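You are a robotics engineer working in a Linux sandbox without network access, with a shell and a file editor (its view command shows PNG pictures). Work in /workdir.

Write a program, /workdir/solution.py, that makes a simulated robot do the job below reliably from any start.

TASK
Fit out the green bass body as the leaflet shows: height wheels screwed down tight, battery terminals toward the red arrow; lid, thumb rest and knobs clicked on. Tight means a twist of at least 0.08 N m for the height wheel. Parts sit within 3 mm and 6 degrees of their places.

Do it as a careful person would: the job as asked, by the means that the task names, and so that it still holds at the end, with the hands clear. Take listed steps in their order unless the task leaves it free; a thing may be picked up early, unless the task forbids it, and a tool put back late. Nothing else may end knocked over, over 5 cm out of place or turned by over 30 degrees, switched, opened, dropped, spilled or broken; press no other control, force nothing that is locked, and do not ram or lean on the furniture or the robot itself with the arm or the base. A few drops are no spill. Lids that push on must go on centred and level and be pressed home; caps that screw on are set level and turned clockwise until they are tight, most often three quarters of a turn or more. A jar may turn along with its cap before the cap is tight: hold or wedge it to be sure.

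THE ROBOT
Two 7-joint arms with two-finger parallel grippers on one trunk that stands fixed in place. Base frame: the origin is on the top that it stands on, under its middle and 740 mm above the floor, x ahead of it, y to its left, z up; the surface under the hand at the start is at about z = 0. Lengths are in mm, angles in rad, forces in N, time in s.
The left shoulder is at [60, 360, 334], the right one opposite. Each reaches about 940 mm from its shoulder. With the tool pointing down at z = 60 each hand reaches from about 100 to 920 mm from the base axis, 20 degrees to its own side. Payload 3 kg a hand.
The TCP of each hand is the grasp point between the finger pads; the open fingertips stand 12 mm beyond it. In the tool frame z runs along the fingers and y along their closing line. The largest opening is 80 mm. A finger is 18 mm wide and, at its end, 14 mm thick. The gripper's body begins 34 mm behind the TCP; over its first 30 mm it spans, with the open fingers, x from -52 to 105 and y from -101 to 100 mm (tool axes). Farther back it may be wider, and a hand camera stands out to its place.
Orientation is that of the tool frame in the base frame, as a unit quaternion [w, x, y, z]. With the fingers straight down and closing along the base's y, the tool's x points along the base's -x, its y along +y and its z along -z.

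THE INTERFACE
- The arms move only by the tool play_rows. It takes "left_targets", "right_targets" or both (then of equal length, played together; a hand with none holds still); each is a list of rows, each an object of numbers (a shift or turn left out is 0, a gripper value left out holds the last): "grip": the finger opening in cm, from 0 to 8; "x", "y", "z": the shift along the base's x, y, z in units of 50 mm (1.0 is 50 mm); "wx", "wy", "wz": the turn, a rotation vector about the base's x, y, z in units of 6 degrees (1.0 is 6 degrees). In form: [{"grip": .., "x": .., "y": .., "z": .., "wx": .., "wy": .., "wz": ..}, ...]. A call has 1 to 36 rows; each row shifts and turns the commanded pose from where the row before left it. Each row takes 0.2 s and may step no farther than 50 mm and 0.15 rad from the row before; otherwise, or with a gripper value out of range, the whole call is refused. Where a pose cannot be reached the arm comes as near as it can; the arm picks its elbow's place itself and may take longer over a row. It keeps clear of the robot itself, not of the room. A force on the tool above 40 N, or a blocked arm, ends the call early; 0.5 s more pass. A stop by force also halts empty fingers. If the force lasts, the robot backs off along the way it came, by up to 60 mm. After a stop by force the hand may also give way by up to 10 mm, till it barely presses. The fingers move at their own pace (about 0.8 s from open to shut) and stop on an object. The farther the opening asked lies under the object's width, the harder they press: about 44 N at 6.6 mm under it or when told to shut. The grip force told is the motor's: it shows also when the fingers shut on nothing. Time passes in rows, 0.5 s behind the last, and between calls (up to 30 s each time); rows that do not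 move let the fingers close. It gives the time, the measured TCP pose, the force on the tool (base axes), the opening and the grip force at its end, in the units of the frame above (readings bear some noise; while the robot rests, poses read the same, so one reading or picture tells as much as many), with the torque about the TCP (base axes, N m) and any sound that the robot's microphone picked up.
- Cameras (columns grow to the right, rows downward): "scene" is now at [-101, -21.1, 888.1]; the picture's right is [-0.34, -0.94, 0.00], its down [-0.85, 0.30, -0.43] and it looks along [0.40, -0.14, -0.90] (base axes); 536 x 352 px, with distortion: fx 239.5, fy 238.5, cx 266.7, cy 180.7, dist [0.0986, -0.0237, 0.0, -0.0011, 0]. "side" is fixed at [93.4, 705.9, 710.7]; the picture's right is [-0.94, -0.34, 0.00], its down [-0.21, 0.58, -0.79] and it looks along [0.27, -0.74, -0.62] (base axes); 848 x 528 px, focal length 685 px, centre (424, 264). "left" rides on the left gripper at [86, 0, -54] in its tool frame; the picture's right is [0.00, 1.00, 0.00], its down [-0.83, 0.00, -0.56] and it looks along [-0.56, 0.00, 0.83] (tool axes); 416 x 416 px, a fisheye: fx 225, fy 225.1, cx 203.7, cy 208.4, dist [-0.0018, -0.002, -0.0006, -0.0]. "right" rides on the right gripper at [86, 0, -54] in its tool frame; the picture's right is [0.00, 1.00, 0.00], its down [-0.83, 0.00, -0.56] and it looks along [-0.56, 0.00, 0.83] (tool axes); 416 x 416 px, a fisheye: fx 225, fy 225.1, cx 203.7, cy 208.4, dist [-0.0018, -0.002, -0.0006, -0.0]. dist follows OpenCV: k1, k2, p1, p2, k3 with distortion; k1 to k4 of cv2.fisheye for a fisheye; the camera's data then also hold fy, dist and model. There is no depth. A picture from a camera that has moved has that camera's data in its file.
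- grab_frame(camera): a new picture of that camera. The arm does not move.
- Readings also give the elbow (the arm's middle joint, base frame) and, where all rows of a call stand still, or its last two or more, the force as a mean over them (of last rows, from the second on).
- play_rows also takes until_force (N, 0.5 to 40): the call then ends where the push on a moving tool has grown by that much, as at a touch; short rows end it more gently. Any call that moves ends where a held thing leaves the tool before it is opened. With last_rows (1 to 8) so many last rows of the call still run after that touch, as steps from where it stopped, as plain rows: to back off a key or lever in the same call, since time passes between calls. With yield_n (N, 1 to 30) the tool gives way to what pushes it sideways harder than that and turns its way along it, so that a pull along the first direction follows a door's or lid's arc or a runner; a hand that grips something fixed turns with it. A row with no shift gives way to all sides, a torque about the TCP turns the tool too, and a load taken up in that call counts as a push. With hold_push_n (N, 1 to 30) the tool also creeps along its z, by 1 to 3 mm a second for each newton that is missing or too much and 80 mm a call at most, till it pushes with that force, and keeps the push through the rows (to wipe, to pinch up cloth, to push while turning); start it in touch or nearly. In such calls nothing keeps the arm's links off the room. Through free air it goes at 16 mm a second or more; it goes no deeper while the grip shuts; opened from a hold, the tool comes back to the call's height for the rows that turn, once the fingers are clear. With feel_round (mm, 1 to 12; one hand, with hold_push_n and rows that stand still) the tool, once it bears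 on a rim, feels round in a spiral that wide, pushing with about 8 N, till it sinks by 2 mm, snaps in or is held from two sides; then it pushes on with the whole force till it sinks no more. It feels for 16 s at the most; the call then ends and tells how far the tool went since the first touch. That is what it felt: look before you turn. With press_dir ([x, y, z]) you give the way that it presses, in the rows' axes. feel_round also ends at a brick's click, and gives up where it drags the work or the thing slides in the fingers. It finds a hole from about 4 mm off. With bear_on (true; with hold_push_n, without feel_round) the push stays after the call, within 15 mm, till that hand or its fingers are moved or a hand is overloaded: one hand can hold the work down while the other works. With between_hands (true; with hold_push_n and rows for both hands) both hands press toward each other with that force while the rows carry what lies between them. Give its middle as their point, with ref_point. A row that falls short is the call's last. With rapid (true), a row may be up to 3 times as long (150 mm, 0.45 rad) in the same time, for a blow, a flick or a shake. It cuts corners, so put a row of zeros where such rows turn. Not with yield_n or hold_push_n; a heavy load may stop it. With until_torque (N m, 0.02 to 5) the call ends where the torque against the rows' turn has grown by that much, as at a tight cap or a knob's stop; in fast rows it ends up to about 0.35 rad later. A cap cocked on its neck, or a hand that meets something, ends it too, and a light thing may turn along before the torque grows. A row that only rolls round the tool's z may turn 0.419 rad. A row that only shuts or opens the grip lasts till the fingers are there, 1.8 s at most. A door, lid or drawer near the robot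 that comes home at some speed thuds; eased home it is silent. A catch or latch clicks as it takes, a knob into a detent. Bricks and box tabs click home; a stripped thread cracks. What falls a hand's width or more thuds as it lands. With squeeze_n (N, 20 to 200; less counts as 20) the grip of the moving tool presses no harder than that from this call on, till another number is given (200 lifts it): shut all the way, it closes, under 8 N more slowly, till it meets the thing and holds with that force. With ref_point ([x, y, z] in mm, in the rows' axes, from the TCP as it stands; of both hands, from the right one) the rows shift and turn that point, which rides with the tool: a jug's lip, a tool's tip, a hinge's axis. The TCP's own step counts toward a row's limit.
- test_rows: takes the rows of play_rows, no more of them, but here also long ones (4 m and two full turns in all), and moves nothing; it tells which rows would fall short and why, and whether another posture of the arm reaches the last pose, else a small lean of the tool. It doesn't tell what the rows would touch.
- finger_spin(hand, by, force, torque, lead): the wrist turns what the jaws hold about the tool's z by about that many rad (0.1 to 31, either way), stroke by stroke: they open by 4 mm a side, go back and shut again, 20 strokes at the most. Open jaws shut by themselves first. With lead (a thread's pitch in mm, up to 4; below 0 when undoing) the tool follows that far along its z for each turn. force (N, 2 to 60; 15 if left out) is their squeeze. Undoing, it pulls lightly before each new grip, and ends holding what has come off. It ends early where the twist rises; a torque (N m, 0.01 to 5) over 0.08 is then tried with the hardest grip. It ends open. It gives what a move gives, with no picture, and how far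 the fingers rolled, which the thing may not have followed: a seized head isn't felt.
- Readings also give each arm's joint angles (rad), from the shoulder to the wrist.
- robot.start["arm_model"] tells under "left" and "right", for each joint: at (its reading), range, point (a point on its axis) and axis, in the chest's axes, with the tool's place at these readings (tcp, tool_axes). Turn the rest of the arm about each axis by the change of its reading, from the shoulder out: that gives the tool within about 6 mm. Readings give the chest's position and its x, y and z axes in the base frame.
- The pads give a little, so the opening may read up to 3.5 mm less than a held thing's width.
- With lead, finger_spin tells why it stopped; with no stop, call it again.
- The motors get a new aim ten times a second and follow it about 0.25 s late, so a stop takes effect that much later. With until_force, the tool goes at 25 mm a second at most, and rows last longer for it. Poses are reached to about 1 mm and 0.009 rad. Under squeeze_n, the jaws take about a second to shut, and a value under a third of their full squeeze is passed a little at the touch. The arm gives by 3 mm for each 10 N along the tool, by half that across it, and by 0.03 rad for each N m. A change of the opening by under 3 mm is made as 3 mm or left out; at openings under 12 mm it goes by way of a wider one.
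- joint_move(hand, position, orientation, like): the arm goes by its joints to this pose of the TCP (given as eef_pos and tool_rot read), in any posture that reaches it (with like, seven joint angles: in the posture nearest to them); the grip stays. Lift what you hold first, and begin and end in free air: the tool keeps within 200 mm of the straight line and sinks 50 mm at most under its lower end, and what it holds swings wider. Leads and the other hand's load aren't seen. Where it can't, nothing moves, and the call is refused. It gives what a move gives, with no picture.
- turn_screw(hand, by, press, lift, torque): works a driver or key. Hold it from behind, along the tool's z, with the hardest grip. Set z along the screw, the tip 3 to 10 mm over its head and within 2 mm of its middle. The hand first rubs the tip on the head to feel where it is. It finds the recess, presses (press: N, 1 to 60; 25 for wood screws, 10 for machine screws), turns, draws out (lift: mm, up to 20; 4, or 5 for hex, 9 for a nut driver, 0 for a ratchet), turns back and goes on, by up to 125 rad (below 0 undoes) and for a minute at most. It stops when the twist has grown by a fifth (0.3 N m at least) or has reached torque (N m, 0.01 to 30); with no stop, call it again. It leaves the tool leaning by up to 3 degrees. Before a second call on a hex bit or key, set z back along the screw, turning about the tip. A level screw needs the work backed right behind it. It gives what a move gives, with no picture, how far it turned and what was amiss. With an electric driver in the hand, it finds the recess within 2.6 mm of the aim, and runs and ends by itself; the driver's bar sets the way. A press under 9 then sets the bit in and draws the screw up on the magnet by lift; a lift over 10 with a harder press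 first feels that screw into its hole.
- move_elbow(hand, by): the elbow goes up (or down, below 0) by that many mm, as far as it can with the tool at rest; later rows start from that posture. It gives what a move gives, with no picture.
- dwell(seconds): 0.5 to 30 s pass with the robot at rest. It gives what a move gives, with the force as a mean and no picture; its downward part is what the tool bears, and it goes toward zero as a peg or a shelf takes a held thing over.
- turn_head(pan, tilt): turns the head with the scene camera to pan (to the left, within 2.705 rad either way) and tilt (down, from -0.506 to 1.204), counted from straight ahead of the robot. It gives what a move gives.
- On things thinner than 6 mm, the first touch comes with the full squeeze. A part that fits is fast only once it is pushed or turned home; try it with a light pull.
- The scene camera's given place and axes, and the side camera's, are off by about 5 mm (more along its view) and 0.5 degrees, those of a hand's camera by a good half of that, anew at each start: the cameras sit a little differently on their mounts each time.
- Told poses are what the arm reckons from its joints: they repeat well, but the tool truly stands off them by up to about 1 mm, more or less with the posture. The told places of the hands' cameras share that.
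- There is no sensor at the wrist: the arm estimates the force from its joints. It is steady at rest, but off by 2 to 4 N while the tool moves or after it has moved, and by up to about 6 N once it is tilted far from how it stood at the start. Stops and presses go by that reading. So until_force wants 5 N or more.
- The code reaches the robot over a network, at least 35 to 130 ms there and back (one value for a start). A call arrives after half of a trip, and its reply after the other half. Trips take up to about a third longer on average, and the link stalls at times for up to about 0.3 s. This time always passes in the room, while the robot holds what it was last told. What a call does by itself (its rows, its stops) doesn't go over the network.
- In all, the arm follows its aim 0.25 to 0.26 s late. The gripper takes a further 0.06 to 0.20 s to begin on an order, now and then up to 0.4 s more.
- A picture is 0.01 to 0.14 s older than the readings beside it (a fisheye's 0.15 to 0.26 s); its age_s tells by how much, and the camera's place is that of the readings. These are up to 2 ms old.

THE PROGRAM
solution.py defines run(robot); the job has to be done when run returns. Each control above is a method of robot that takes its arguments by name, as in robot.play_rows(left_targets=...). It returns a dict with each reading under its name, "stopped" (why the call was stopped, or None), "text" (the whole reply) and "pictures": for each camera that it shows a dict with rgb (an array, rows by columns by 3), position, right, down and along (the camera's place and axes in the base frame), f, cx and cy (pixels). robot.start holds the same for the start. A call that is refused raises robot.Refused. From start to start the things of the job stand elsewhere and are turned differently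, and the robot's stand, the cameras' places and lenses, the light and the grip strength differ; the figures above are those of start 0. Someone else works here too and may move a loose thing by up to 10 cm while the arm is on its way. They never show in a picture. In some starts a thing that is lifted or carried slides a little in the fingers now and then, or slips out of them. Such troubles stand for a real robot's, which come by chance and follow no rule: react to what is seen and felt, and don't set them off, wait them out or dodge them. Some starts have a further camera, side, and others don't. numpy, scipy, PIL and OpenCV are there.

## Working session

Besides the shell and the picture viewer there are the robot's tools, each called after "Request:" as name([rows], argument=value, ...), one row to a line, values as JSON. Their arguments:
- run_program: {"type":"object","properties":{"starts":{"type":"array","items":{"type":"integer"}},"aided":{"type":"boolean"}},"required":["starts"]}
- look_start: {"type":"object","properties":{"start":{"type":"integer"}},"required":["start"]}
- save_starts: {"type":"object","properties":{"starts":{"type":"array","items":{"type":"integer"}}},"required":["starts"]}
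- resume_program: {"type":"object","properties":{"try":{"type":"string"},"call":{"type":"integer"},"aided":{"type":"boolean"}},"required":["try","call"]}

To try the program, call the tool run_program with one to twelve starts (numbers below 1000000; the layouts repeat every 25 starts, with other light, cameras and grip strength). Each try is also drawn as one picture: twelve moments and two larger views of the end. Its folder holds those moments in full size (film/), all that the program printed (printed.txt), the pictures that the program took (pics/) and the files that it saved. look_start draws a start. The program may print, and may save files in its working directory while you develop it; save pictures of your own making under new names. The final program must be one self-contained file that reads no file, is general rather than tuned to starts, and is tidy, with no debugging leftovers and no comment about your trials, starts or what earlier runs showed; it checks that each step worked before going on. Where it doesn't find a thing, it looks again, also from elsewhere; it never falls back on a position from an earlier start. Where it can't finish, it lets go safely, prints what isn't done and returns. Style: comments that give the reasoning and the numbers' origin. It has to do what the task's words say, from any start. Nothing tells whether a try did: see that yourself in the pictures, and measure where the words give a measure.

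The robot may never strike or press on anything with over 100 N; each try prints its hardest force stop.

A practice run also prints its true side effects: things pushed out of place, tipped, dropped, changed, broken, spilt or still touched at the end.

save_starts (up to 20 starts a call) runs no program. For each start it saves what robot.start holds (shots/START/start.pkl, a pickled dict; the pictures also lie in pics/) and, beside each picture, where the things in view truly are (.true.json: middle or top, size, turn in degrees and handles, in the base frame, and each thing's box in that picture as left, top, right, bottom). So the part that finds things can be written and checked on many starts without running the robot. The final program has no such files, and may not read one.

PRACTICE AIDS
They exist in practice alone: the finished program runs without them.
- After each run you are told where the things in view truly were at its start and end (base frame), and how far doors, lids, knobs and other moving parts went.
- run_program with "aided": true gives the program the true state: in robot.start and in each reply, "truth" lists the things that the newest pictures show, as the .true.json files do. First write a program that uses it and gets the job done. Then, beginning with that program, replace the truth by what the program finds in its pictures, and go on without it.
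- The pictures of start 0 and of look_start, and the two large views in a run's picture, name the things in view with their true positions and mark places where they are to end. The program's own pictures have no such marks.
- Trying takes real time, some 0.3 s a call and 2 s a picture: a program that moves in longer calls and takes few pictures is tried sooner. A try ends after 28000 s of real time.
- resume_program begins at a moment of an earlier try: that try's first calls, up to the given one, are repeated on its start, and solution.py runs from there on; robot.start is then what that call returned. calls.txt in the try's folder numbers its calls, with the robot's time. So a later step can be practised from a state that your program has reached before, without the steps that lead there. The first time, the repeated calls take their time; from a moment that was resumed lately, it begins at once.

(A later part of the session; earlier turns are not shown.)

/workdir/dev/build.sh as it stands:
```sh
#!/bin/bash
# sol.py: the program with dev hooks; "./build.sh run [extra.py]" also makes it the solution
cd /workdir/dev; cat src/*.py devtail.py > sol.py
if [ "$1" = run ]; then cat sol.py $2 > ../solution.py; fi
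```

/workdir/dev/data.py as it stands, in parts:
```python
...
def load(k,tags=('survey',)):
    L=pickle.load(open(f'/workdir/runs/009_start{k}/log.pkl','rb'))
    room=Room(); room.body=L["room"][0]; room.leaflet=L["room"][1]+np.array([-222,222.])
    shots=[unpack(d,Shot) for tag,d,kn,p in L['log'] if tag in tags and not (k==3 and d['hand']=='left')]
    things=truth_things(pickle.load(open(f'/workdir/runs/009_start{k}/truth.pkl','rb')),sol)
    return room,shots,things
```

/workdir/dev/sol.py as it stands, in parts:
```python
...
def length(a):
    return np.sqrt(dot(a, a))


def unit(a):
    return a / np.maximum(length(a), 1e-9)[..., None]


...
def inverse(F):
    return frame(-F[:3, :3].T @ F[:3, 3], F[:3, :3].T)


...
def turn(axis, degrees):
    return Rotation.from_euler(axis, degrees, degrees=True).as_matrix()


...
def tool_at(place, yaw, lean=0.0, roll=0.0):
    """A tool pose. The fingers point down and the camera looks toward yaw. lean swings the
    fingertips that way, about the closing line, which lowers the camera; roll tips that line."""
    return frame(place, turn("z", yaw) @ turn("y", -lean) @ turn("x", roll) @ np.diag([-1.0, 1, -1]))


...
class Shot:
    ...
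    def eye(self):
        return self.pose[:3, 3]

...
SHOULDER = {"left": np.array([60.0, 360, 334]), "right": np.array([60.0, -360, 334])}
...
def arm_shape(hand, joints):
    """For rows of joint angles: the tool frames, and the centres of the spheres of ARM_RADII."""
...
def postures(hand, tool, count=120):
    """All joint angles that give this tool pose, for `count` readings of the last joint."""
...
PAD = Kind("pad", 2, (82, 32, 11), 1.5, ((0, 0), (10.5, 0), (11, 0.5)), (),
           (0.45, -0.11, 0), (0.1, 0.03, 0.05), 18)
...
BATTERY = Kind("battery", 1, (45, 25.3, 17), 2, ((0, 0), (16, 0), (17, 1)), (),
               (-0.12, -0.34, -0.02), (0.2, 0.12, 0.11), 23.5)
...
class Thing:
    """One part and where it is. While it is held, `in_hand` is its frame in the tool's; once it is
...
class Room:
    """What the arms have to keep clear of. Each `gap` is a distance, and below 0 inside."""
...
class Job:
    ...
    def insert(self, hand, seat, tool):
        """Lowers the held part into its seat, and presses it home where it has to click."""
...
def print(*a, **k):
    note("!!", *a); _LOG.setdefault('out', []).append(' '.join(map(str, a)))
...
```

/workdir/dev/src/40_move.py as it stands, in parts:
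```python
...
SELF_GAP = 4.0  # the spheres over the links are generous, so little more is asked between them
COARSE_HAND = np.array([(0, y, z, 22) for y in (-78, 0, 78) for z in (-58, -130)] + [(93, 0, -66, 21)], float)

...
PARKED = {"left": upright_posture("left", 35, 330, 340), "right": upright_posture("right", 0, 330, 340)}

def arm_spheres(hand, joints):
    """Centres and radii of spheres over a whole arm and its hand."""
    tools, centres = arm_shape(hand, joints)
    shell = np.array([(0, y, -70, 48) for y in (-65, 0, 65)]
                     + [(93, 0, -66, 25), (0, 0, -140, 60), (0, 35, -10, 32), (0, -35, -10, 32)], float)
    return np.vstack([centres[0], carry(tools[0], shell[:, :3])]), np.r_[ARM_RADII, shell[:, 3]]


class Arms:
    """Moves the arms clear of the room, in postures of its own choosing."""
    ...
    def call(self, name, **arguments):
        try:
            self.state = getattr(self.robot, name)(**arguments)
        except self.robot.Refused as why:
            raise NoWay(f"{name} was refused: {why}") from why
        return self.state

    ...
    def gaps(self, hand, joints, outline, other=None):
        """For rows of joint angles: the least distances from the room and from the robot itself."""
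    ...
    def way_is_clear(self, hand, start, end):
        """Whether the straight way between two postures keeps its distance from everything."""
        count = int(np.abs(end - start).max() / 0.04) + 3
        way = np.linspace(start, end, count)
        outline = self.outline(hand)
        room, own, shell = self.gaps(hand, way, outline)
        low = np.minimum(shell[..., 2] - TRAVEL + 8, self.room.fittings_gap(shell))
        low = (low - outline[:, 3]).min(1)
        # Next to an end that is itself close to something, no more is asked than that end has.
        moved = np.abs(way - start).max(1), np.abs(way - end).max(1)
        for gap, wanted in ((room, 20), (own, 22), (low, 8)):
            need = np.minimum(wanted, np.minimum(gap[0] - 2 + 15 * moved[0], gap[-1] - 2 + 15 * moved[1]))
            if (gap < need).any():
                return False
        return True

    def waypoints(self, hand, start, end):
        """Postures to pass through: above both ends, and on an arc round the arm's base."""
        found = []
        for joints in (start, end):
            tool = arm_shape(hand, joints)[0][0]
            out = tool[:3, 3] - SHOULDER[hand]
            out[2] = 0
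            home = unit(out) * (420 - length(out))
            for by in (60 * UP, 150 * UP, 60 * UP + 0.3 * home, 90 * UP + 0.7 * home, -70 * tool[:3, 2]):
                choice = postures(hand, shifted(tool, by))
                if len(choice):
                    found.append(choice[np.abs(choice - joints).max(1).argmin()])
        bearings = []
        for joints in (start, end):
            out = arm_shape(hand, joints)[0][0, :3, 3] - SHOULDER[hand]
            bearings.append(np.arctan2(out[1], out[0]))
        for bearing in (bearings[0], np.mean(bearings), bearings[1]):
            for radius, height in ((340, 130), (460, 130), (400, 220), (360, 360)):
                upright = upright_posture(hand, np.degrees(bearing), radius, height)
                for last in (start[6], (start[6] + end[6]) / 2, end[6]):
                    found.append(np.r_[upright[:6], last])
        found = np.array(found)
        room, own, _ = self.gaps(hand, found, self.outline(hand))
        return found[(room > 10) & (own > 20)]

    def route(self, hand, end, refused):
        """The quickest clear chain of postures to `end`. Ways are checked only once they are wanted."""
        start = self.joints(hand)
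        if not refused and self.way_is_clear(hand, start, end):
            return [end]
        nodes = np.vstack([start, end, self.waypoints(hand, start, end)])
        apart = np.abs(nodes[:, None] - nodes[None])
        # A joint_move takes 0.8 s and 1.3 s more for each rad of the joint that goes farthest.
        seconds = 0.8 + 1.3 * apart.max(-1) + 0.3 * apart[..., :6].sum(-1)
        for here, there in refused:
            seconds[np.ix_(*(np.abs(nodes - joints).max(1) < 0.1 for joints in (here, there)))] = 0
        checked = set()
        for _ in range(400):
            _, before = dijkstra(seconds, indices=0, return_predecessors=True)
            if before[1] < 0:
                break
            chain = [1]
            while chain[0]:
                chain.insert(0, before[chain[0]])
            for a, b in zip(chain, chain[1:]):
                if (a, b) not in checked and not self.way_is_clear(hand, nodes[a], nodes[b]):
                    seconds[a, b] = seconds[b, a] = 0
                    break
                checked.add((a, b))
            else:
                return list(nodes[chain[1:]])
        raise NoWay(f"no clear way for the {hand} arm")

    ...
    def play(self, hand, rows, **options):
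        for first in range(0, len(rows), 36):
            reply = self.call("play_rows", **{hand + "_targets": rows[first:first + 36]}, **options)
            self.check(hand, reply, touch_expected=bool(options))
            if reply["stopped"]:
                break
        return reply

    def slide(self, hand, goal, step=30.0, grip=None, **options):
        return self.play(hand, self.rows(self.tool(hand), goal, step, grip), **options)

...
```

```bash
cd /workdir/dev; cat offline.py showfit.py; python3 -c "
import pickle
d=pickle.load(open('/workdir/runs/010_start1/shots/43.pkl','rb'))
for t in d['truth']: print(t)
print(d['load'])
"; cat /workdir/runs/010_start1/printed.txt | tail -5 | cut -c1-300; ls -la --time-style=full-iso /workdir/runs/009_start0/ /workdir/runs/010_start1 | head -50; du -sh /workdir/runs; df -h /workdir
```

```text
import sys,pickle,json,glob; sys.path.insert(0,'/workdir/dev')
import sol
from sol import *
from harness import *
class Fake:
    class Refused(Exception): pass
    def __init__(s,start): s.start=start
def layout(k):
    st=pickle.load(open(f'/workdir/shots/{k}/start.pkl','rb')); job=Job(Fake(st)); shot=Shot(st['pictures']['scene'])
    job.room.body=find_body(shot)[1]; job.room.leaflet=find_leaflet(shot,job.room.body)[1]; job.room.leaflet_doubt=10
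    st['left_joint angles']=[-0.61,-0.71,0.0,2.7,-0.0,1.15,0.11]; st['right_joint angles']=[0,-0.71,0.0,2.7,-0.0,1.15,0.11]
    job.room.things=truth_things(json.load(open(f'/workdir/shots/{k}/pics/000_scene.true.json'))['things'],sol)
    return job
import sys,pickle; sys.path.insert(0,'/workdir/dev')
import sol
from sol import *
from harness import *
KIND={k.name:k for k in sol.__dict__.values() if isinstance(k,Kind)}
def overlay(shot,pose,edges,centre,half=60,zoom=4,solids=(),image=None):
    uv,across,_=in_picture(shot,pose,edges); c=shot.project(np.array([centre]))[0]
    M=np.array([[-zoom,0,zoom*(half+c[0])],[0,-zoom,zoom*(half+c[1])]])
    im=cv2.warpAffine(shot.rgb,M,(2*half*zoom,2*half*zoom),flags=cv2.INTER_CUBIC)
    im=np.clip(255*(np.maximum(im,0)/np.percentile(im,99.5))**.8,0,255).astype(np.uint8)
    clear=clear_pixels(shot,solids); ok=sample(clear,uv,cv2.INTER_NEAREST)>0
    off,st=find_edges(shot.rgb if image is None else image,uv,across,2)
    for u,o,f,t in zip(uv,ok,off,st):
        if o:
            p=M@np.r_[u,1]; cv2.circle(im,(int(p[0]*8),int(p[1]*8)),10,(0,255,0) if abs(f)<.5 and t>4 else (255,0,255),-1,cv2.LINE_AA,shift=3)
    return im
def sheet(ims,n=4,path='/tmp/a.png'):
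    ims=list(ims)
    while len(ims)%n: ims.append(ims[0]*0)
    cv2.imwrite(path,np.vstack([np.hstack(ims[i:i+n]) for i in range(0,len(ims),n)])[...,::-1])
{'name': 'pickup pad', 'centre': [326.0, -175.0, 32.0], 'size': [32.0, 82.0, 11.0], 'yaw': -90.0, 'tilt': 0, 'foot_top_z': [26.0, 37.0]}
{'name': 'soapbar pickup', 'centre': [598.0, -404.0, 10.0], 'size': [38.0, 89.0, 20.0], 'yaw': -120.0, 'tilt': 0, 'foot_top_z': [0.0, 20.0]}
{'name': 'pickup pad', 'centre': [326.0, -73.0, 32.0], 'size': [32.0, 82.0, 11.0], 'yaw': 90.0, 'tilt': 0, 'foot_top_z': [26.0, 37.0]}
{'name': 'soapbar pickup', 'centre': [325.0, -73.0, 58.0], 'size': [38.0, 89.0, 20.0], 'yaw': 89.0, 'tilt': 1, 'foot_top_z': [48.0, 69.0]}
{'name': 'bridge bar', 'centre': [441.0, 179.0, 6.0], 'size': [26.0, 112.0, 11.0], 'yaw': 79.0, 'tilt': 0, 'foot_top_z': [0.0, 11.0]}
{'name': 'saddle', 'centre': [644.0, 250.0, 8.0], 'size': [16.0, 13.0, 15.0], 'yaw': -163.0, 'tilt': 0, 'foot_top_z': [0.0, 15.0]}
{'name': 'saddle', 'centre': [544.0, 142.0, 8.0], 'size': [16.0, 13.0, 15.0], 'yaw': 128.0, 'tilt': 0, 'foot_top_z': [0.0, 15.0]}
{'name': 'saddle', 'centre': [113.0, 83.0, 8.0], 'size': [16.0, 13.0, 15.0], 'yaw': -119.0, 'tilt': 0, 'foot_top_z': [0.0, 15.0]}
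{'name': 'saddle', 'centre': [369.0, 303.0, 8.0], 'size': [16.0, 13.0, 15.0], 'yaw': 109.0, 'tilt': 0, 'foot_top_z': [0.0, 15.0]}
{'name': 'tailpiece', 'centre': [226.0, 195.0, 7.0], 'size': [19.0, 98.0, 14.0], 'yaw': -86.0, 'tilt': 0, 'foot_top_z': [0.0, 14.0]}
{'name': 'nine-volt battery', 'centre': [143.0, -466.0, 9.0], 'size': [49.0, 26.0, 17.0], 'yaw': 141.0, 'tilt': 0, 'foot_top_z': [0.0, 17.0]}
{'name': 'height wheel', 'centre': [63.0, -55.0, 4.0], 'size': [22.0, 22.0, 8.0], 'yaw': 109.0, 'tilt': 0, 'foot_top_z': [0.0, 8.0]}
{'name': 'height wheel', 'centre': [317.0, 180.0, 4.0], 'size': [22.0, 22.0, 8.0], 'yaw': 73.0, 'tilt': 0, 'foot_top_z': [0.0, 8.0]}
{'name': 'battery lid', 'centre': [386.0, -410.0, 7.0], 'size': [66.0, 38.0, 14.0], 'yaw': 86.0, 'tilt': 0, 'foot_top_z': [0.0, 14.0]}
{'name': 'wooden thumb rest', 'centre': [455.0, 289.0, 8.0], 'size': [64.0, 15.0, 15.0], 'yaw': -75.0, 'tilt': 0, 'foot_top_z': [0.0, 15.0]}
{'name': 'black knurled knob', 'centre': [560.0, 315.0, 9.0], 'size': [21.0, 21.0, 18.0], 'yaw': 101.0, 'tilt': 0, 'foot_top_z': [0.0, 18.0]}
('pickup', array([[-9.99985147e-01,  5.23092311e-03, -1.53088773e-03,
         3.59267280e-02],
       [ 5.23984150e-03,  9.99968980e-01, -5.88078941e-03,
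         0.00000000e+00],
       [ 1.50007828e-03, -5.88872367e-03, -9.99981536e-01,
         2.24953778e+01],
       [ 0.00000000e+00,  0.00000000e+00,  0.00000000e+00,
         1.00000000e+00]]))
  File "solution.py", line 895, in call
    raise NoWay(f"{name} was refused: {why}") from why
<run_path>.NoWay: joint_move was refused: it found no way there; nothing moved

done 13 troubles 11 sim 1205.3 real 1476 ['battery: joint_move was refused: it found no way there; nothing moved', 'Stopped: the battery could not be set down. Not fitted: battery, lid, ']
/workdir/runs/009_start0/:
total 13268
drwxr-xr-x  4 agent agent     4096 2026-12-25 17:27:53.197357687 +0000 .
drwxr-xr-x 25 agent agent     4096 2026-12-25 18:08:12.725432496 +0000 ..
-rw-r--r--  1 agent agent     2168 1970-01-01 00:00:00.000000000 +0000 calls.txt
drwxr-xr-x  2 agent agent     4096 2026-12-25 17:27:53.153357686 +0000 film
-rw-r--r--  1 agent agent  1538315 1970-01-01 00:00:00.000000000 +0000 film.png
-rw-r--r--  1 agent agent 11987637 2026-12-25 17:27:44.606277546 +0000 log.pkl
drwxr-xr-x  2 agent agent     4096 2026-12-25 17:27:44.573533853 +0000 pics
-rw-r--r--  1 agent agent       82 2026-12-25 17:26:15.001354651 +0000 printed.txt
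-rw-r--r--  1 agent agent     3663 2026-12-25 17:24:34.218369938 +0000 solution.py
-rw-r--r--  1 agent agent    17090 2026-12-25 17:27:44.589357421 +0000 spy.txt
-rw-r--r--  1 agent agent     2055 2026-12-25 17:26:43.536066407 +0000 truth.pkl

/workdir/runs/010_start1:
total 1892
drwxr-xr-x  5 agent agent    4096 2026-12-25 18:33:38.537479673 +0000 .
drwxr-xr-x 25 agent agent    4096 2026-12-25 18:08:12.725432496 +0000 ..
-rw-r--r--  1 agent agent   16832 1970-01-01 00:00:00.000000000 +0000 calls.txt
drwxr-xr-x  2 agent agent    4096 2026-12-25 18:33:38.261479664 +0000 film
-rw-r--r--  1 agent agent 1479371 1970-01-01 00:00:00.000000000 +0000 film.png
-rw-r--r--  1 agent agent   20537 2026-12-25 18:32:48.545478127 +0000 notes.txt
drwxr-xr-x  2 agent agent   12288 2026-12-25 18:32:15.806057012 +0000 pics
-rw-r--r--  1 agent agent     790 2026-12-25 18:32:48.545478127 +0000 printed.txt
drwxr-xr-x  2 agent agent    4096 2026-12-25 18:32:15.833477116 +0000 shots
-rw-r--r--  1 agent agent   96170 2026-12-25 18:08:11.695560243 +0000 solution.py
-rw-r--r--  1 agent agent  151687 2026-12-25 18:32:48.541478127 +0000 spy.txt
-rw-r--r--  1 agent agent    4240 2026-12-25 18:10:53.686312167 +0000 state0.pkl
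-rw-r--r--  1 agent agent    4399 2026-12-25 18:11:46.359925133 +0000 state1.pkl
-rw-r--r--  1 agent agent    5831 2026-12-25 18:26:40.703077494 +0000 state10.pkl
-rw-r--r--  1 agent agent    5990 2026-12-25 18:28:22.475769378 +0000 state11.pkl
-rw-r--r--  1 agent agent    6149 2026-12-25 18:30:15.541753479 +0000 state12.pkl
-rw-r--r--  1 agent agent    6308 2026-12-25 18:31:24.369475524 +0000 state13.pkl
-rw-r--r--  1 agent agent    4558 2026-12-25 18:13:00.421441391 +0000 state2.pkl
-rw-r--r--  1 agent agent    4717 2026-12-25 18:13:41.709412708 +0000 state3.pkl
-rw-r--r--  1 agent agent    4876 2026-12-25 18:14:34.914735380 +0000 state4.pkl
-rw-r--r--  1 agent agent    5036 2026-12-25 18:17:13.539201533 +0000 state5.pkl
-rw-r--r--  1 agent agent    5195 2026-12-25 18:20:53.759315457 +0000 state6.pkl
-rw-r--r--  1 agent agent    5354 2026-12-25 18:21:47.897562290 +0000 state7.pkl
-rw-r--r--  1 agent agent    5513 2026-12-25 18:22:41.578992535 +0000 state8.pkl
-rw-r--r--  1 agent agent    5672 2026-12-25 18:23:58.041921479 +0000 state9.pkl
629M	/workdir/runs
Filesystem      Size  Used Avail Use% Mounted on
/dev/vda        252G  2.1G   80G   3% /
```

```bash
cd /workdir/dev; python3 - <<'E'
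import re
p='src/40_move.py'; s=open(p).read()
s=s.replace('''        outline = self.outline(hand)
        room, own, shell = self.gaps(hand, way, outline)
''','''        if self.load[hand] is not None and sway(hand, way) > SWAY:
            return False
        outline = self.outline(hand)
        room, own, shell = self.gaps(hand, way, outline)
''')
s=s.replace('''def arm_spheres(hand, joints):''','''def sway(hand, way):
    """How far the tool tips, on a way through these postures, beyond what its ends make it."""
    along = arm_shape(hand, way)[0][:, :3, 2]
    return length(along - unit(np.linspace(along[0], along[-1], len(way)))).max()


def arm_spheres(hand, joints):''')
s=s.replace('''COARSE_HAND =''','''SWAY = 0.1  # rad; joint_move won't tip a loaded hand by much more
COARSE_HAND =''',1)
s=s.replace('''        found = np.array(found)
        room, own, _ = self.gaps(hand, found, self.outline(hand))
''','''        if self.load[hand] is not None and abs(end[4] - start[4]) > 1:
            # A loaded wrist can't flip over, but it can go round the upright tool while the elbow swings out.
            for bearing, (radius, height) in product(bearings, ((250, 130), (300, 130), (280, 200))):
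                place = SHOULDER[hand] * [1, 1, 0] + turn("z", np.degrees(bearing)) @ [radius, 0, height]
                choice = np.concatenate([postures(hand, tool_at(place, yaw), 24) for yaw in (0, 180)])
                for share in np.linspace(0, 1, 7):
                    joints = start + share * (end - start)
                    nearest = choice[(np.abs(choice - joints) @ [0.2, 0.2, 0.2, 0, 3, 0, 0]).argmin()]
                    found.append(np.r_[nearest[:6], joints[6]])
        found = np.array(found)
        room, own, _ = self.gaps(hand, found, self.outline(hand))
''')
s=s.replace('''        for here, there in refused:
''','''        if self.load[hand] is not None:
            seconds[apart[..., 4] > 1.6] = 0
        for here, there in refused:
''')
open(p,'w').write(s)
E
./build.sh; cat > /tmp/r.py <<'E'
import sys,re,glob,pickle,time
sys.path.insert(0,'/workdir/dev')
from sol import *
import sol
print=sol._print
for run,kind,a,b in [('010_start1',PAD,[-0.07,0.16,-0.69,2.76,-2.76,-0.28,-2.62],[0.43,-0.05,0.09,2.8,-0.0,0.4,0.52]),
   ('010_start1',BATTERY,[-0.15, 0.13, -0.88, 2.83, -2.73, -0.25, -0.73],[0.43,-0.05,0.09,2.8,-0.0,0.4,1.99]),
   ('010_start8',PAD,[-0.89, 0.29, 0.43, 2.63, 2.67, -0.27, -2.93],[0.42, 0.05, 0.04, 2.67, -0.01, 0.42, 0.47])]:
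    st=pickle.load(open(f'/workdir/runs/{run}/state0.pkl','rb'))
    room=Room(); room.body=st['room']; room.leaflet=st['leaflet']
    class R: start={'left_joint angles':PARKED['left'],'right_joint angles':a,'right_gripper_width':27}
    arms=Arms(R,room); t=Thing(kind,np.eye(4)); t.in_hand=inverse(tool_at((0,0,18),0)); arms.load['right']=t
    t0=time.time()
    try:
        for q in arms.route('right',np.array(b),[]): print(q, arm_shape('right',q)[0][0,:3,3])
    except NoWay as e: print(e)
    print(time.time()-t0)
for z in (20,60,122):
  for r in range(120,420,20):
    q=postures('right',tool_at((60+r,-360,z),0),360); q=np.vstack([q,postures('right',tool_at((60+r,-360,z),180),360)]); q=q[np.abs(q[:,2])<1.9]
    print(z,r,np.unique((q[:,4]*2).round()/2))
E
python3 /tmp/r.py
```

```text
no clear way for the right arm
0.11531734466552734
no clear way for the right arm
0.19298362731933594
no clear way for the right arm
0.27130746841430664
20 120 [-3.  3.]
20 140 [-3.  -2.5  2.5  3. ]
20 160 [-3.  -2.5  2.5  3. ]
20 180 [-3.  -2.5 -2.   2.   2.5  3. ]
20 200 [-3.  -2.5 -2.   2.   2.5  3. ]
20 220 [-3.  -2.5 -2.   2.   2.5  3. ]
20 240 [-3.  -2.5 -2.  -1.5 -1.   1.   1.5  2.   2.5  3. ]
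20 260 [-3.  -2.5 -2.  -1.5 -1.   1.   1.5  2.   2.5  3. ]
20 280 [-3.  -2.5 -2.  -1.5 -1.  -0.5  0.5  1.   1.5  2.   2.5  3. ]
20 300 [-3.  -2.5 -2.  -1.5 -1.  -0.5  0.   0.5  1.   1.5  2.   2.5  3. ]
20 320 [-3.  -2.5 -2.  -1.5 -1.  -0.5 -0.   0.5  1.   1.5  2.   2.5  3. ]
20 340 [-3.  -2.5 -2.  -1.5 -1.  -0.5  0.   0.5  1.   1.5  2.   2.5  3. ]
20 360 [-3.  -2.5 -2.  -1.5 -1.  -0.5 -0.   0.5  1.   1.5  2.   2.5  3. ]
20 380 [-3.  -2.5 -2.  -1.5 -1.  -0.5  0.   0.5  1.   1.5  2.   2.5  3. ]
20 400 [-3.  -2.5 -2.  -1.5 -1.  -0.5  0.   0.5  1.   1.5  2.   2.5  3. ]
60 120 []
60 140 [-3.  -2.5  2.5  3. ]
60 160 [-3.  -2.5  2.5  3. ]
60 180 [-3.  -2.5 -2.   2.   2.5  3. ]
60 200 [-3.  -2.5 -2.   2.   2.5  3. ]
60 220 [-3.  -2.5 -2.  -1.5  1.5  2.   2.5  3. ]
60 240 [-3.  -2.5 -2.  -1.5  1.5  2.   2.5  3. ]
60 260 [-3.  -2.5 -2.  -1.5  1.5  2.   2.5  3. ]
60 280 [-3.  -2.5 -2.  -1.5 -1.   1.   1.5  2.   2.5  3. ]
60 300 [-3.  -2.5 -2.  -1.5 -1.  -0.5  0.5  1.   1.5  2.   2.5  3. ]
60 320 [-3.  -2.5 -2.  -1.5 -1.  -0.5 -0.   0.5  1.   1.5  2.   2.5  3. ]
60 340 [-3.  -2.5 -2.  -1.5 -1.  -0.5  0.   0.5  1.   1.5  2.   2.5  3. ]
60 360 [-3.  -2.5 -2.  -1.5 -1.  -0.5 -0.   0.5  1.   1.5  2.   2.5  3. ]
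60 380 [-3.  -2.5 -2.  -1.5 -1.  -0.5 -0.   0.5  1.   1.5  2.   2.5  3. ]
60 400 [-3.  -2.5 -2.  -1.5 -1.  -0.5 -0.   0.5  1.   1.5  2.   2.5  3. ]
122 120 []
122 140 []
122 160 [-3.  -2.5  2.5  3. ]
122 180 [-3.  -2.5  2.5  3. ]
122 200 [-3.  -2.5  2.5  3. ]
122 220 [-3.  -2.5  2.5  3. ]
122 240 [-3.  -2.5  2.5  3. ]
122 260 [-3.  -2.5  2.5  3. ]
122 280 [-3.  -2.5 -1.5 -1.   1.   1.5  2.5  3. ]
122 300 [-3.  -2.5 -1.5 -1.  -0.5  0.5  1.   1.5  2.5  3. ]
122 320 [-3.  -2.5 -1.5 -1.  -0.5  0.   0.5  1.   1.5  2.5  3. ]
122 340 [-1.5 -1.  -0.5  0.   0.5  1.   1.5]
122 360 [-1.5 -1.  -0.5  0.   0.5  1.   1.5]
122 380 [-1.5 -1.  -0.5  0.   0.5  1.   1.5]
122 400 [-1.5 -1.  -0.5 -0.   0.5  1.   1.5]
```

```bash
cd /workdir; sed -n '542,551p;683,691p;732,741p' runs/010_start1/spy.txt | sed 's/ \(left\|right\) joints allow[^]]*]//; s/_targets//; s/play_rows //' | cut -c1-230
```

```text
542 t=896.3 {'left': '3 rows {"x": -0.404, "y": 0.004, "z": 0.0, "wx": 0.0, "wy": -0.008, "wz": 0.024}'} -> pos [333.0, -2.4, 121.4] F [-0.9, -0.5, 1.7] w 14.8 g 32.5
543 t=897.5 {'left': '3 rows {"x": 0.002, "y": 0.002, "z": -0.229, "wx": 0.0, "wy": 0.011, "wz": 0.024}'} -> pos [333.0, -2.3, 86.6] F [-1.1, 0.1, 0.5] w 14.8 g 31.9
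544 t=898.3 {'left': '1 rows {"x": 0.007, "y": 0.004, "z": 0.008, "wx": 0.001, "wy": 0.034, "wz": -0.024}'} -> pos [333.7, -1.9, 87.3] F [-1.5, -0.1, -0.2] w 14.8 g 32.0
545 t=899.1 {'left': '1 rows {"x": -0.007, "y": -0.004, "z": -0.006, "wx": 0.002, "wy": -0.042, "wz": -0.024}'} -> pos [333.6, -1.9, 87.2] F [-1.7, 0.1, -0.2] w 14.8 g 31.5
546 t=900.4 dwell {'seconds': 0.6} -> pos [389.3, -361.2, 370.3] F [1.4, -1.3, 0.9] w 79.6 g 0.0 
547 t=900.4 grab_frame {'camera': 'left'} ->  
548 t=901.9 {'left': '7 rows {"x": -0.001, "z": -0.023, "wx": 0.0, "wy": -0.006, "wz": -0.003}', 'until_force': 7} -> pos [333.2, -2.4, 84.7] F [-2.6, 0.7, 1.3] w 14.8 g 31.8 | stopped in row 4 (left hand): the force on the tool c
549 t=908.8 {'left': '1 rows {}', 'hold_push_n': 8, 'feel_round': 3} -> pos [333.0, -1.3, 84.1] F [-2.5, -1.3, 1.6] w 14.8 g 32.0 | the left tool went since the first touch: [-0.2, 1.3, -0.5] | stopped in row 1 (left hand): it san
550 t=910.4 {'left': '5 rows {"z": -0.02}', 'until_force': 7} -> pos [333.0, -1.3, 84.1] F [-2.4, -0.4, 1.0] w 14.8 g 32.1 | stopped in row 4 (left hand): the force on the tool changed by as much as was asked; the commanded pose n
551 t=911.4 {'left': '2 rows {"z": 0.059}'} -> pos [332.9, -1.2, 90.3] F [-1.7, -1.1, -0.4] w 14.8 g 32.0
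683 t=1070.7 {'left': '3 rows {"x": -0.002, "y": 0.403, "z": -0.001, "wx": -0.009, "wy": 0.001, "wz": 0.002}'} -> pos [401.8, -123.8, 121.0] F [-1.1, -0.1, 1.5] w 14.4 g 32.2
684 t=1072.3 {'left': '5 rows {"x": 0.003, "y": -0.002, "z": -0.202, "wx": -0.005, "wy": 0.001, "wz": 0.001}'} -> pos [403.4, -124.4, 71.1] F [-1.5, 0.4, 0.3] w 14.4 g 31.5
685 t=1073.2 {'left': '1 rows {"x": -0.017, "y": 0.001, "z": -0.012, "wx": 0.054, "wy": 0.004, "wz": 0.007}'} -> pos [402.2, -124.5, 69.9] F [-2.2, 0.4, -1.6] w 14.4 g 32.6
686 t=1074.0 {'left': '1 rows {"x": 0.007, "y": 0.003, "z": 0.012, "wx": -0.027, "wy": 0.004, "wz": 0.007}'} -> pos [402.4, -124.3, 71.1] F [-1.0, 0.2, -0.4] w 14.4 g 31.7
687 t=1075.2 dwell {'seconds': 0.6} -> pos [389.2, -361.1, 340.6] F [3.3, 0.1, 0.0] w 80.0 g 0.0 
688 t=1075.2 grab_frame {'camera': 'left'} ->  
689 t=1077.5 {'left': '9 rows {"x": -0.0, "y": 0.0, "z": -0.023, "wx": -0.003, "wy": 0.0, "wz": 0.001}', 'until_force': 7} -> pos [402.5, -125.4, 64.7] F [-1.1, 0.7, 1.0] w 14.4 g 32.3 | stopped in row 7 (left hand): the force on 
690 t=1083.6 {'left': '1 rows {}', 'hold_push_n': 8, 'feel_round': 3} -> pos [403.0, -125.6, 60.4] F [-2.4, 0.6, 2.3] w 14.4 g 32.5 | the left tool went since the first touch: [0.3, -0.3, 0.0] | stopped in row 1 (left hand): it sa
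691 t=1084.4 {'left': '1 rows {"z": 0.003}', 'until_force': 7} -> pos [402.9, -125.8, 60.4] F [-2.0, 0.3, 1.6] w 14.4 g 32.4
732 t=1127.0 {'right': '3 rows {"x": -0.405, "y": -0.004, "z": 0.002, "wx": -0.01, "wy": -0.012, "wz": 0.0}'} -> pos [324.1, 53.2, 122.5] F [1.7, -0.8, -1.7] w 18.6 g 32.5
733 t=1128.5 {'right': '4 rows {"x": 0.003, "y": 0.003, "z": -0.222, "wx": 0.012, "wy": 0.006, "wz": 0.005}'} -> pos [325.4, 54.2, 78.2] F [1.6, 0.2, -1.2] w 18.6 g 32.0
734 t=1129.3 {'right': '1 rows {"x": -0.012, "y": -0.01, "z": -0.002, "wx": -0.029, "wy": 0.023, "wz": 0.02}'} -> pos [324.3, 53.1, 77.6] F [2.2, -0.3, -0.5] w 18.6 g 31.9
735 t=1130.1 {'right': '1 rows {"x": 0.01, "y": 0.012, "z": 0.01, "wx": -0.029, "wy": 0.023, "wz": 0.02}'} -> pos [325.3, 54.2, 77.9] F [2.9, -0.9, -0.9] w 18.6 g 32.4
736 t=1131.3 dwell {'seconds': 0.6} -> pos [325.2, 54.3, 78.0] F [3.2, -0.9, -1.0] w 18.6 g 32.2 
737 t=1131.3 grab_frame {'camera': 'right'} ->  
738 t=1133.2 {'right': '15 rows {"x": -0.001, "y": -0.001, "z": -0.024, "wx": 0.003, "wy": -0.004, "wz": -0.004}', 'until_force': 7} -> pos [325.1, 53.9, 74.6] F [2.1, -1.0, -1.9] w 18.6 g 32.0 | stopped in row 6 (right hand): the
739 t=1139.6 {'right': '1 rows {}', 'hold_push_n': 8, 'feel_round': 3} -> pos [324.7, 53.0, 61.6] F [1.1, 1.4, -2.4] w 18.6 g 31.9 | the right tool went since the first touch: [0.1, -0.7, 0.0] | stopped in row 1 (right hand): it s
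740 t=1140.6 {'right': '2 rows {"z": -0.015}', 'until_force': 7} -> pos [324.8, 53.2, 61.5] F [1.4, 0.4, 2.1] w 18.6 g 32.1
741 t=1141.5 {'right': '1 rows {"z": -0.02}', 'until_force': 40} -> pos [324.8, 53.3, 61.4] F [1.6, -0.6, 4.7] w 18.6 g 32.0
```

```bash
cd /workdir/dev; cat > /tmp/e1.py <<'E'

def _experiment(robot):
    room=Room(); arms=Arms(robot,room); out=[]
    h='left'
    def rec(tag,cmd):
        out.append((tag,np.array(cmd,float),np.array(arms.state[h+'_eef_pos']),arms.joints(h),np.array(arms.state[h+'_tool_rot'])))
    def go(v,n=1,**k):
        arms.call('play_rows',left_targets=[dict(x=v[0]/50/n,y=v[1]/50/n,z=v[2]/50/n)]*n,**k)
    arms.call('play_rows',right_targets=[dict(y=-0.5)]*4)
    arms.slide(h,tool_at((335,0,150),0)); rec('start',(0,0,0))
    for ax in range(2):
        for sgn,n in ((1,12),(-1,16),(1,8)):
            for i in range(n):
                v=np.eye(3)[ax]*0.25*sgn; go(v); rec(f'step{ax}',v)
    arms.call('dwell',seconds=3); rec('dwell',(0,0,0))
    rng=np.random.default_rng(0)
    for i in range(10):
        v=np.r_[rng.uniform(-1,1,2),10]; go(v); rec('up',v)
        v=np.array([0,0,-10.]); go(v,8); rec('slowdown',v)
    for i in range(8):
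        v=np.r_[rng.uniform(-1,1,2),10]; go(v); rec('up',v)
        v=np.array([0,0,-10.]); go(v,1); rec('fastdown',v)
        arms.call('dwell',seconds=1.5); rec('dwell',(0,0,0))
    for i in range(10):
        v=np.r_[rng.uniform(-1,1,2),0]
        pts=[v+np.array([np.cos(a),np.sin(a),np.sin(1.3*a)])*r for a,r in zip(np.arange(8)*2.2,np.linspace(3,0,8))]
        d=np.diff(np.vstack([[0,0,0],pts]),axis=0)
        arms.call('play_rows',left_targets=[dict(x=a/50,y=b/50,z=c/50) for a,b,c in d.tolist()]); rec('dither',v)
    pickle.dump(out,open('out.pkl','wb'))
E
./build.sh run /tmp/e1.py
```

```text
(no output)
```

Request:
run_program(starts=[1], aided=true)

```text
start 1: the program ran to its end; ended at 151 s after 129 calls; force stops 0; side effects: none; picture: runs/011_start1/film.png
truly, at the start (base frame, mm): pickup pad middle [239.0, -439.0, 6.0], turned -4.0 degrees; soapbar pickup middle [598.0, -404.0, 10.0], turned -120.0 degrees; pickup pad middle [434.0, -517.0, 6.0], turned -62.0 degrees; soapbar pickup middle [557.0, -544.0, 10.0], turned 97.0 degrees; bridge bar middle [441.0, 179.0, 6.0], turned 79.0 degrees; saddle middle [644.0, 250.0, 8.0], turned -163.0 degrees; saddle middle [544.0, 142.0, 8.0], turned 128.0 degrees; saddle middle [113.0, 83.0, 8.0], turned -119.0 degrees; saddle middle [369.0, 303.0, 8.0], turned 109.0 degrees; tailpiece middle [226.0, 195.0, 7.0], turned -86.0 degrees; nine-volt battery middle [143.0, -466.0, 9.0], turned 141.0 degrees; height wheel middle [63.0, -55.0, 4.0], turned 109.0 degrees; height wheel middle [317.0, 180.0, 4.0], turned 73.0 degrees; battery lid middle [386.0, -410.0, 7.0], turned 86.0 degrees; wooden thumb rest middle [455.0, 289.0, 8.0], turned -75.0 degrees; black knurled knob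 middle [560.0, 315.0, 9.0], turned 101.0 degrees
truly, at the end (base frame, mm): pickup pad middle [239.0, -439.0, 6.0], turned -4.0 degrees; soapbar pickup middle [598.0, -404.0, 10.0], turned -120.0 degrees; pickup pad middle [434.0, -517.0, 6.0], turned -62.0 degrees; soapbar pickup middle [557.0, -544.0, 10.0], turned 97.0 degrees; bridge bar middle [441.0, 179.0, 6.0], turned 79.0 degrees; saddle middle [644.0, 250.0, 8.0], turned -163.0 degrees; saddle middle [544.0, 142.0, 8.0], turned 128.0 degrees; saddle middle [113.0, 83.0, 8.0], turned -119.0 degrees; saddle middle [369.0, 303.0, 8.0], turned 109.0 degrees; tailpiece middle [226.0, 195.0, 7.0], turned -86.0 degrees; nine-volt battery middle [143.0, -466.0, 9.0], turned 141.0 degrees; height wheel middle [63.0, -55.0, 4.0], turned 109.0 degrees; height wheel middle [317.0, 180.0, 4.0], turned 73.0 degrees; battery lid middle [386.0, -410.0, 7.0], turned 86.0 degrees; wooden thumb rest middle [455.0, 289.0, 8.0], turned -75.0 degrees; black knurled knob middle [560.0, 315.0, 9.0], turned 101.0 degrees
done None troubles 0 sim 150.6 real 120 []
```

```bash
cd /workdir; python3 -c "
import pickle,numpy as np
np.set_printoptions(precision=2,suppress=True,linewidth=190)
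o=pickle.load(open('runs/011_start1/out.pkl','rb')); c=o[0][2].copy(); q0=o[0][3]
print(o[0][2]-[335,0,150])
for t,v,p,q,r in o:
    c=c+v
    if t!='up': print(t[:5],c-o[0][2],'err',p-c,((q-q0)*1000).round().astype(int))
"
```

```text
[-0.8 -0.3  0.3]
start [0. 0. 0.] err [0. 0. 0.] [0 0 0 0 0 0 0]
step0 [0.25 0.   0.  ] err [-0.05  0.2   0.1 ] [ 0  0  0  2  4 -2 -6]
step0 [0.5 0.  0. ] err [-0.3  0.2  0.1] [ 0  0  0  2  4 -2 -6]
step0 [0.75 0.   0.  ] err [0.15 0.2  0.  ] [-2  2  0  0  2  0 -6]
step0 [1. 0. 0.] err [0.  0.2 0.1] [-2  2  0  0  2  0 -6]
step0 [1.25 0.   0.  ] err [-0.35  0.2   0.1 ] [-2  2  0  0  2  0 -6]
step0 [1.5 0.  0. ] err [-0.6  0.2  0.1] [-2  2  0  0  2  0 -6]
step0 [1.75 0.   0.  ] err [-0.85  0.2   0.1 ] [-2  2  0  0  2  0 -6]
step0 [2. 0. 0.] err [ 0.3 -0.1  0.1] [-2  5 -2 -3  0  0 -6]
step0 [2.25 0.   0.  ] err [-0.05 -0.1   0.2 ] [-2  3 -2 -3  0  0 -6]
step0 [2.5 0.  0. ] err [-0.3 -0.1  0.1] [-2  3 -2 -3  0  0 -6]
step0 [2.75 0.   0.  ] err [-0.55 -0.1   0.1 ] [-2  3 -2 -3  0  0 -6]
step0 [3. 0. 0.] err [-0.8 -0.1  0.1] [-2  3 -2 -3  0  0 -6]
step0 [2.75 0.   0.  ] err [-0.45 -0.1   0.1 ] [-2  3 -2 -3  0  0 -6]
step0 [2.5 0.  0. ] err [-0.3 -0.1  0.1] [-2  3 -2 -3  0  0 -6]
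step0 [2.25 0.   0.  ] err [-0.05 -0.1   0.1 ] [-2  3 -2 -3  0  0 -6]
step0 [2. 0. 0.] err [ 0.2 -0.1  0.1] [-2  3 -2 -3  0  0 -6]
step0 [1.75 0.   0.  ] err [ 0.45 -0.1   0.1 ] [-2  3 -2 -3  0  0 -6]
step0 [1.5 0.  0. ] err [ 0.8 -0.1  0.1] [-2  3 -2 -3  0  0 -6]
step0 [1.25 0.   0.  ] err [-0.25 -0.2   0.1 ] [ 0  2  0  0  2  0 -6]
step0 [1. 0. 0.] err [ 0.1 -0.1  0. ] [ 0  2  0  0  2  0 -6]
step0 [0.75 0.   0.  ] err [ 0.35 -0.1   0.  ] [ 0  2  0  0  2  0 -6]
step0 [0.5 0.  0. ] err [ 0.6 -0.1  0. ] [ 0  2  0  0  2  0 -6]
step0 [0.25 0.   0.  ] err [ 0.85 -0.1   0.  ] [ 0  2  0  0  2  0 -6]
step0 [0. 0. 0.] err [ 0.   0.1 -0.1] [ 0  0  0  2  4 -2 -6]
step0 [-0.25  0.    0.  ] err [ 0.35  0.1  -0.1 ] [ 0  0  0  2  4 -2 -6]
step0 [-0.5  0.   0. ] err [ 0.6  0.1 -0.1] [ 0  0  0  2  4 -2 -6]
step0 [-0.75  0.    0.  ] err [ 0.85  0.1  -0.1 ] [ 0  0  0  2  4 -2 -6]
step0 [-1.  0.  0.] err [ 1.1  0.1 -0.1] [ 0  0  0  2  4 -2 -6]
step0 [-0.75  0.    0.  ] err [ 0.85  0.1  -0.1 ] [ 0  0  0  2  4 -2 -6]
step0 [-0.5  0.   0. ] err [ 0.6  0.1 -0.1] [ 0  0  0  2  4 -2 -6]
step0 [-0.25  0.    0.  ] err [ 0.35  0.1  -0.1 ] [ 0  0  0  2  4 -2 -6]
step0 [0. 0. 0.] err [ 0.1  0.1 -0.1] [ 0  0  0  2  4 -2 -6]
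step0 [0.25 0.   0.  ] err [-0.15  0.1  -0.1 ] [ 0  0  0  2  4 -2 -6]
step0 [0.5 0.  0. ] err [-0.4  0.1 -0.1] [ 0  0  0  2  4 -2 -6]
step0 [0.75 0.   0.  ] err [ 0.45 -0.1   0.  ] [ 0  3  0 -2  2  0 -6]
step0 [1. 0. 0.] err [ 0.2 -0.1  0.1] [ 0  2  0 -2  2  0 -6]
step1 [1.   0.25 0.  ] err [ 0.2  -0.35  0.1 ] [ 0  2  0 -2  2  0 -6]
step1 [1.  0.5 0. ] err [ 0.2 -0.6  0.1] [ 0  2  0 -2  2  0 -6]
step1 [1.   0.75 0.  ] err [0.4  0.45 0.  ] [-2  0 -2  2  4 -2 -7]
step1 [1. 1. 0.] err [ 0.3  0.1 -0.1] [-2  0 -2  2  4 -2 -7]
step1 [1.   1.25 0.  ] err [ 0.3  -0.15 -0.1 ] [-2  0 -2  2  4 -2 -7]
step1 [1.  1.5 0. ] err [ 0.3 -0.4 -0.1] [-2  0 -2  2  4 -2 -7]
step1 [1.   1.75 0.  ] err [ 0.3  -0.65 -0.1 ] [-2  0 -2  2  4 -2 -7]
step1 [1. 2. 0.] err [ 0.5 -0.2  0. ] [ -4  -2  -2   4   5  -2 -11]
step1 [1.   2.25 0.  ] err [ 0.5  -0.45  0.  ] [ -4  -2  -2   4   5  -2 -11]
step1 [1.  2.5 0. ] err [ 0.5 -0.7  0. ] [ -4  -2  -2   4   5  -2 -11]
step1 [1.   2.75 0.  ] err [ 0.5  -0.95  0.  ] [ -4  -2  -2   4   5  -2 -11]
step1 [1. 3. 0.] err [ 0.5 -1.2  0. ] [ -4  -2  -2   4   5  -2 -11]
step1 [1.   2.75 0.  ] err [ 0.5  -0.95  0.  ] [ -4  -2  -2   4   5  -2 -11]
step1 [1.  2.5 0. ] err [ 0.5 -0.7  0. ] [ -4  -2  -2   4   5  -2 -11]
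step1 [1.   2.25 0.  ] err [ 0.5  -0.45  0.  ] [ -4  -2  -2   4   5  -2 -11]
step1 [1. 2. 0.] err [ 0.5 -0.2  0. ] [ -4  -2  -2   4   5  -2 -11]
step1 [1.   1.75 0.  ] err [0.5  0.05 0.  ] [ -4  -2  -2   4   5  -2 -11]
step1 [1.  1.5 0. ] err [0.5 0.3 0. ] [ -4  -2  -2   4   5  -2 -11]
step1 [1.   1.25 0.  ] err [ 0.2  -0.55 -0.1 ] [-2  2 -2  2  4 -2 -7]
step1 [1. 1. 0.] err [ 0.3 -0.2 -0.1] [-2  2 -2  2  4 -2 -7]
step1 [1.   0.75 0.  ] err [ 0.2   0.05 -0.1 ] [-2  2 -2  2  4 -2 -7]
step1 [1.  0.5 0. ] err [ 0.2  0.3 -0.1] [-2  2 -2  2  4 -2 -7]
step1 [1.   0.25 0.  ] err [ 0.3   0.55 -0.1 ] [-2  2 -2  2  4 -2 -7]
step1 [1. 0. 0.] err [ 0.2 -0.1 -0.2] [ 0  3  0 -2  2 -2 -6]
step1 [ 1.   -0.25  0.  ] err [ 0.3   0.25 -0.1 ] [ 0  3  0 -2  2 -2 -6]
step1 [ 1.  -0.5  0. ] err [ 0.3  0.5 -0.1] [ 0  3  0 -2  2 -2 -6]
step1 [ 1.   -0.75  0.  ] err [ 0.3   0.75 -0.1 ] [ 0  3  0 -2  2 -2 -6]
step1 [ 1. -1.  0.] err [ 0.3  1.  -0.1] [ 0  3  0 -2  2 -2 -6]
step1 [ 1.   -0.75  0.  ] err [ 0.3   0.75 -0.1 ] [ 0  3  0 -2  2 -2 -6]
step1 [ 1.  -0.5  0. ] err [ 0.3  0.5 -0.1] [ 0  3  0 -2  2 -2 -6]
step1 [ 1.   -0.25  0.  ] err [ 0.3   0.25 -0.1 ] [ 0  3  0 -2  2 -2 -6]
step1 [1. 0. 0.] err [ 0.3 -0.  -0.1] [ 0  3  0 -2  2 -2 -6]
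step1 [1.   0.25 0.  ] err [ 0.3  -0.25 -0.2 ] [ 0  3  0 -2  2 -2 -6]
step1 [1.  0.5 0. ] err [0.5 0.5 0. ] [-2  2 -2  2  4 -2 -7]
step1 [1.   0.75 0.  ] err [0.5  0.25 0.  ] [-2  2 -2  2  4 -2 -7]
step1 [1. 1. 0.] err [ 0.5 -0.   0. ] [-2  2 -2  2  4 -2 -7]
dwell [1. 1. 0.] err [ 0.5 -0.   0. ] [-2  2 -2  2  4 -2 -7]
slowd [1.27 0.54 0.  ] err [ 0.13 -0.24  0.5 ] [-2  2  0  0  4  0 -7]
slowd [ 0.36 -0.43  0.  ] err [ 0.34 -0.27  0.3 ] [ 0  2  0 -2  4  1 -4]
slowd [0.98 0.4  0.  ] err [ 0.22 -0.4   1.5 ] [-2 -2  0  0  7  3 -9]
slowd [1.2  0.86 0.  ] err [-0.2  -0.36  1.3 ] [ -2  -4   0   0   7   3 -11]
slowd [1.28 1.73 0.  ] err [ 0.12 -0.13  2.1 ] [ -2  -7   0   4  12   3 -14]
slowd [1.91 0.73 0.  ] err [0.19 0.17 2.5 ] [ -2  -5   0   0  11   5 -13]
slowd [ 2.63 -0.2   0.  ] err [-0.13  0.    3.  ] [ -2  -4   0  -5   9   8 -13]
slowd [ 3.09 -0.85  0.  ] err [0.31 0.05 3.5 ] [ -2  -4  -2  -9   7  10 -13]
slowd [ 3.82 -0.77  0.  ] err [0.78 0.07 3.4 ] [ -4  -2  -2 -10   7  12 -13]
slowd [ 3.41 -0.92  0.  ] err [-0.21 -0.08  4.4 ] [ -2  -4   0  -9   9  14 -13]
fastd [ 2.47 -1.67  0.  ] err [ 0.03 -0.43  4.3 ] [  0  -4   2 -10   9  14  -9]
dwell [ 2.47 -1.67  0.  ] err [ 0.03 -0.33  4.1 ] [ 0 -4  2 -9  9 12 -9]
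fastd [ 2.81 -1.38  0.  ] err [-0.41 -0.32  4.6 ] [ -2  -5   2  -9  11  14 -11]
dwell [ 2.81 -1.38  0.  ] err [-0.51 -0.32  4.5 ] [ -2  -5   2  -9  11  14 -11]
fastd [ 3.04 -1.61  0.  ] err [ 0.26 -0.49  3.8 ] [ -2   0   0 -12   5  14  -9]
dwell [ 3.04 -1.61  0.  ] err [ 0.16 -0.49  3.9 ] [ -2  -2   0 -10   7  12  -9]
fastd [ 4.04 -0.65  0.  ] err [ 0.16 -0.55  4.5 ] [ -4  -4   0 -10   9  14 -13]
dwell [ 4.04 -0.65  0.  ] err [ 0.06 -0.45  4.1 ] [ -4  -4   0 -10   9  12 -13]
fastd [ 4.41 -0.35  0.  ] err [-0.11  0.15  3.9 ] [ -6  -4  -2  -9   9  12 -14]
dwell [ 4.41 -0.35  0.  ] err [-0.21  0.15  4.  ] [ -6  -4   0  -9   9  12 -14]
fastd [ 4.79 -0.57  0.  ] err [-0.19  0.17  3.9 ] [ -6  -2  -2 -10   7  14 -14]
dwell [ 4.79 -0.57  0.  ] err [-0.19  0.17  4.2 ] [ -6  -4  -2 -10   9  12 -14]
fastd [ 4.06 -0.13  0.  ] err [0.44 0.23 4.3 ] [ -6  -5  -2  -9  11  14 -16]
dwell [ 4.06 -0.13  0.  ] err [0.24 0.13 4.3 ] [ -6  -5   0  -7  11  12 -18]
fastd [ 4.11 -0.51  0.  ] err [ 0.09 -0.39  4.1 ] [ -4  -4   0 -10   9  14 -14]
dwell [ 4.11 -0.51  0.  ] err [ 0.09 -0.39  4.2 ] [ -6  -4   0  -9   9  14 -14]
dithe [4.08 0.27 0.  ] err [0.62 0.43 4.1 ] [ -6  -5  -2  -7  11  12 -18]
dithe [ 4.95 -0.01  0.  ] err [ 0.55 -0.09  3.9 ] [ -6  -2  -2 -10   7  12 -16]
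dithe [ 5.09 -0.37  0.  ] err [0.41 0.37 3.8 ] [ -6  -2  -2 -10   7  12 -16]
dithe [ 5.28 -0.69  0.  ] err [ 0.82 -0.11  3.4 ] [ -6   3  -3 -14   4  12 -14]
dithe [5.06 0.09 0.  ] err [ 0.14 -0.19  3.3 ] [ -6   0  -2 -10   7  10 -16]
dithe [4.52 0.33 0.  ] err [ 0.18 -0.13  3.5 ] [ -6  -2  -2  -9   7  10 -16]
dithe [3.68 1.   0.  ] err [0.42 0.7  3.3 ] [ -6  -5  -2  -3  11   8 -20]
dithe [4.26 0.48 0.  ] err [ 1.04 -0.38  3.5 ] [ -6  -2  -3  -9   7  10 -16]
dithe [ 5.01 -0.4   0.  ] err [0.49 0.   3.4 ] [ -4   0  -3 -10   5  10 -14]
dithe [ 4.68 -1.1   0.  ] err [ 0.82 -0.2   3.3 ] [ -4   2  -3 -14   4  12 -13]
```

```bash
cd /workdir/dev; cat > /tmp/e1.py <<'E'

def _experiment(robot):
    room=Room(); arms=Arms(robot,room); out=[]
    h='left'
    def rec(tag,cmd):
        out.append((tag,np.array(cmd,float),np.array(arms.state[h+'_eef_pos']),arms.joints(h),np.array(arms.state[h+'_tool_rot'])))
    def go(tag,v,n=1,**k):
        v=np.r_[v,0,0,0][:6]; r=v/[50,50,50,6,6,6]/n
        arms.call('play_rows',left_targets=[dict(zip(('x','y','z','wx','wy','wz'),r.tolist()))]*n,**k); rec(tag,v)
    arms.call('play_rows',right_targets=[dict(y=-0.5)]*4)
    arms.call('joint_move',hand=h,position=[335.0,0.0,150.0],orientation=[0,0,1.0,0],like=arms.joints(h).tolist()); rec('start',np.zeros(6))
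    rng=np.random.default_rng(0)
    c=np.zeros(6)
    for i in range(70):
        t=np.r_[rng.uniform(-2,2,2).round(1),(i%2)*8.0,0,0,0]; go('rand',t-c); c=t
    for i in range(40):
        t=np.r_[0,0,(i%2)*8.0,(rng.uniform(-1.2,1.2,3)/0.06).round()*0.06]; go('rot',t-c); c=t
    go('zero',-c)
    for per in (0.04,0.14,0.26,0.333):
        go('many',[per*30,0,0],30); go('back',[-round(per*30,1),0,5]); go('back',[0,0,-5])
    for per in (0.02,0.04,0.14):
        go('many',[0,0,0,0,0,per*30],30); go('back',[0,0,5,0,0,-per*30]); go('back',[0,0,-5])
    pickle.dump(out,open('out.pkl','wb'))
E
./build.sh run /tmp/e1.py
```

```text
(no output)
```

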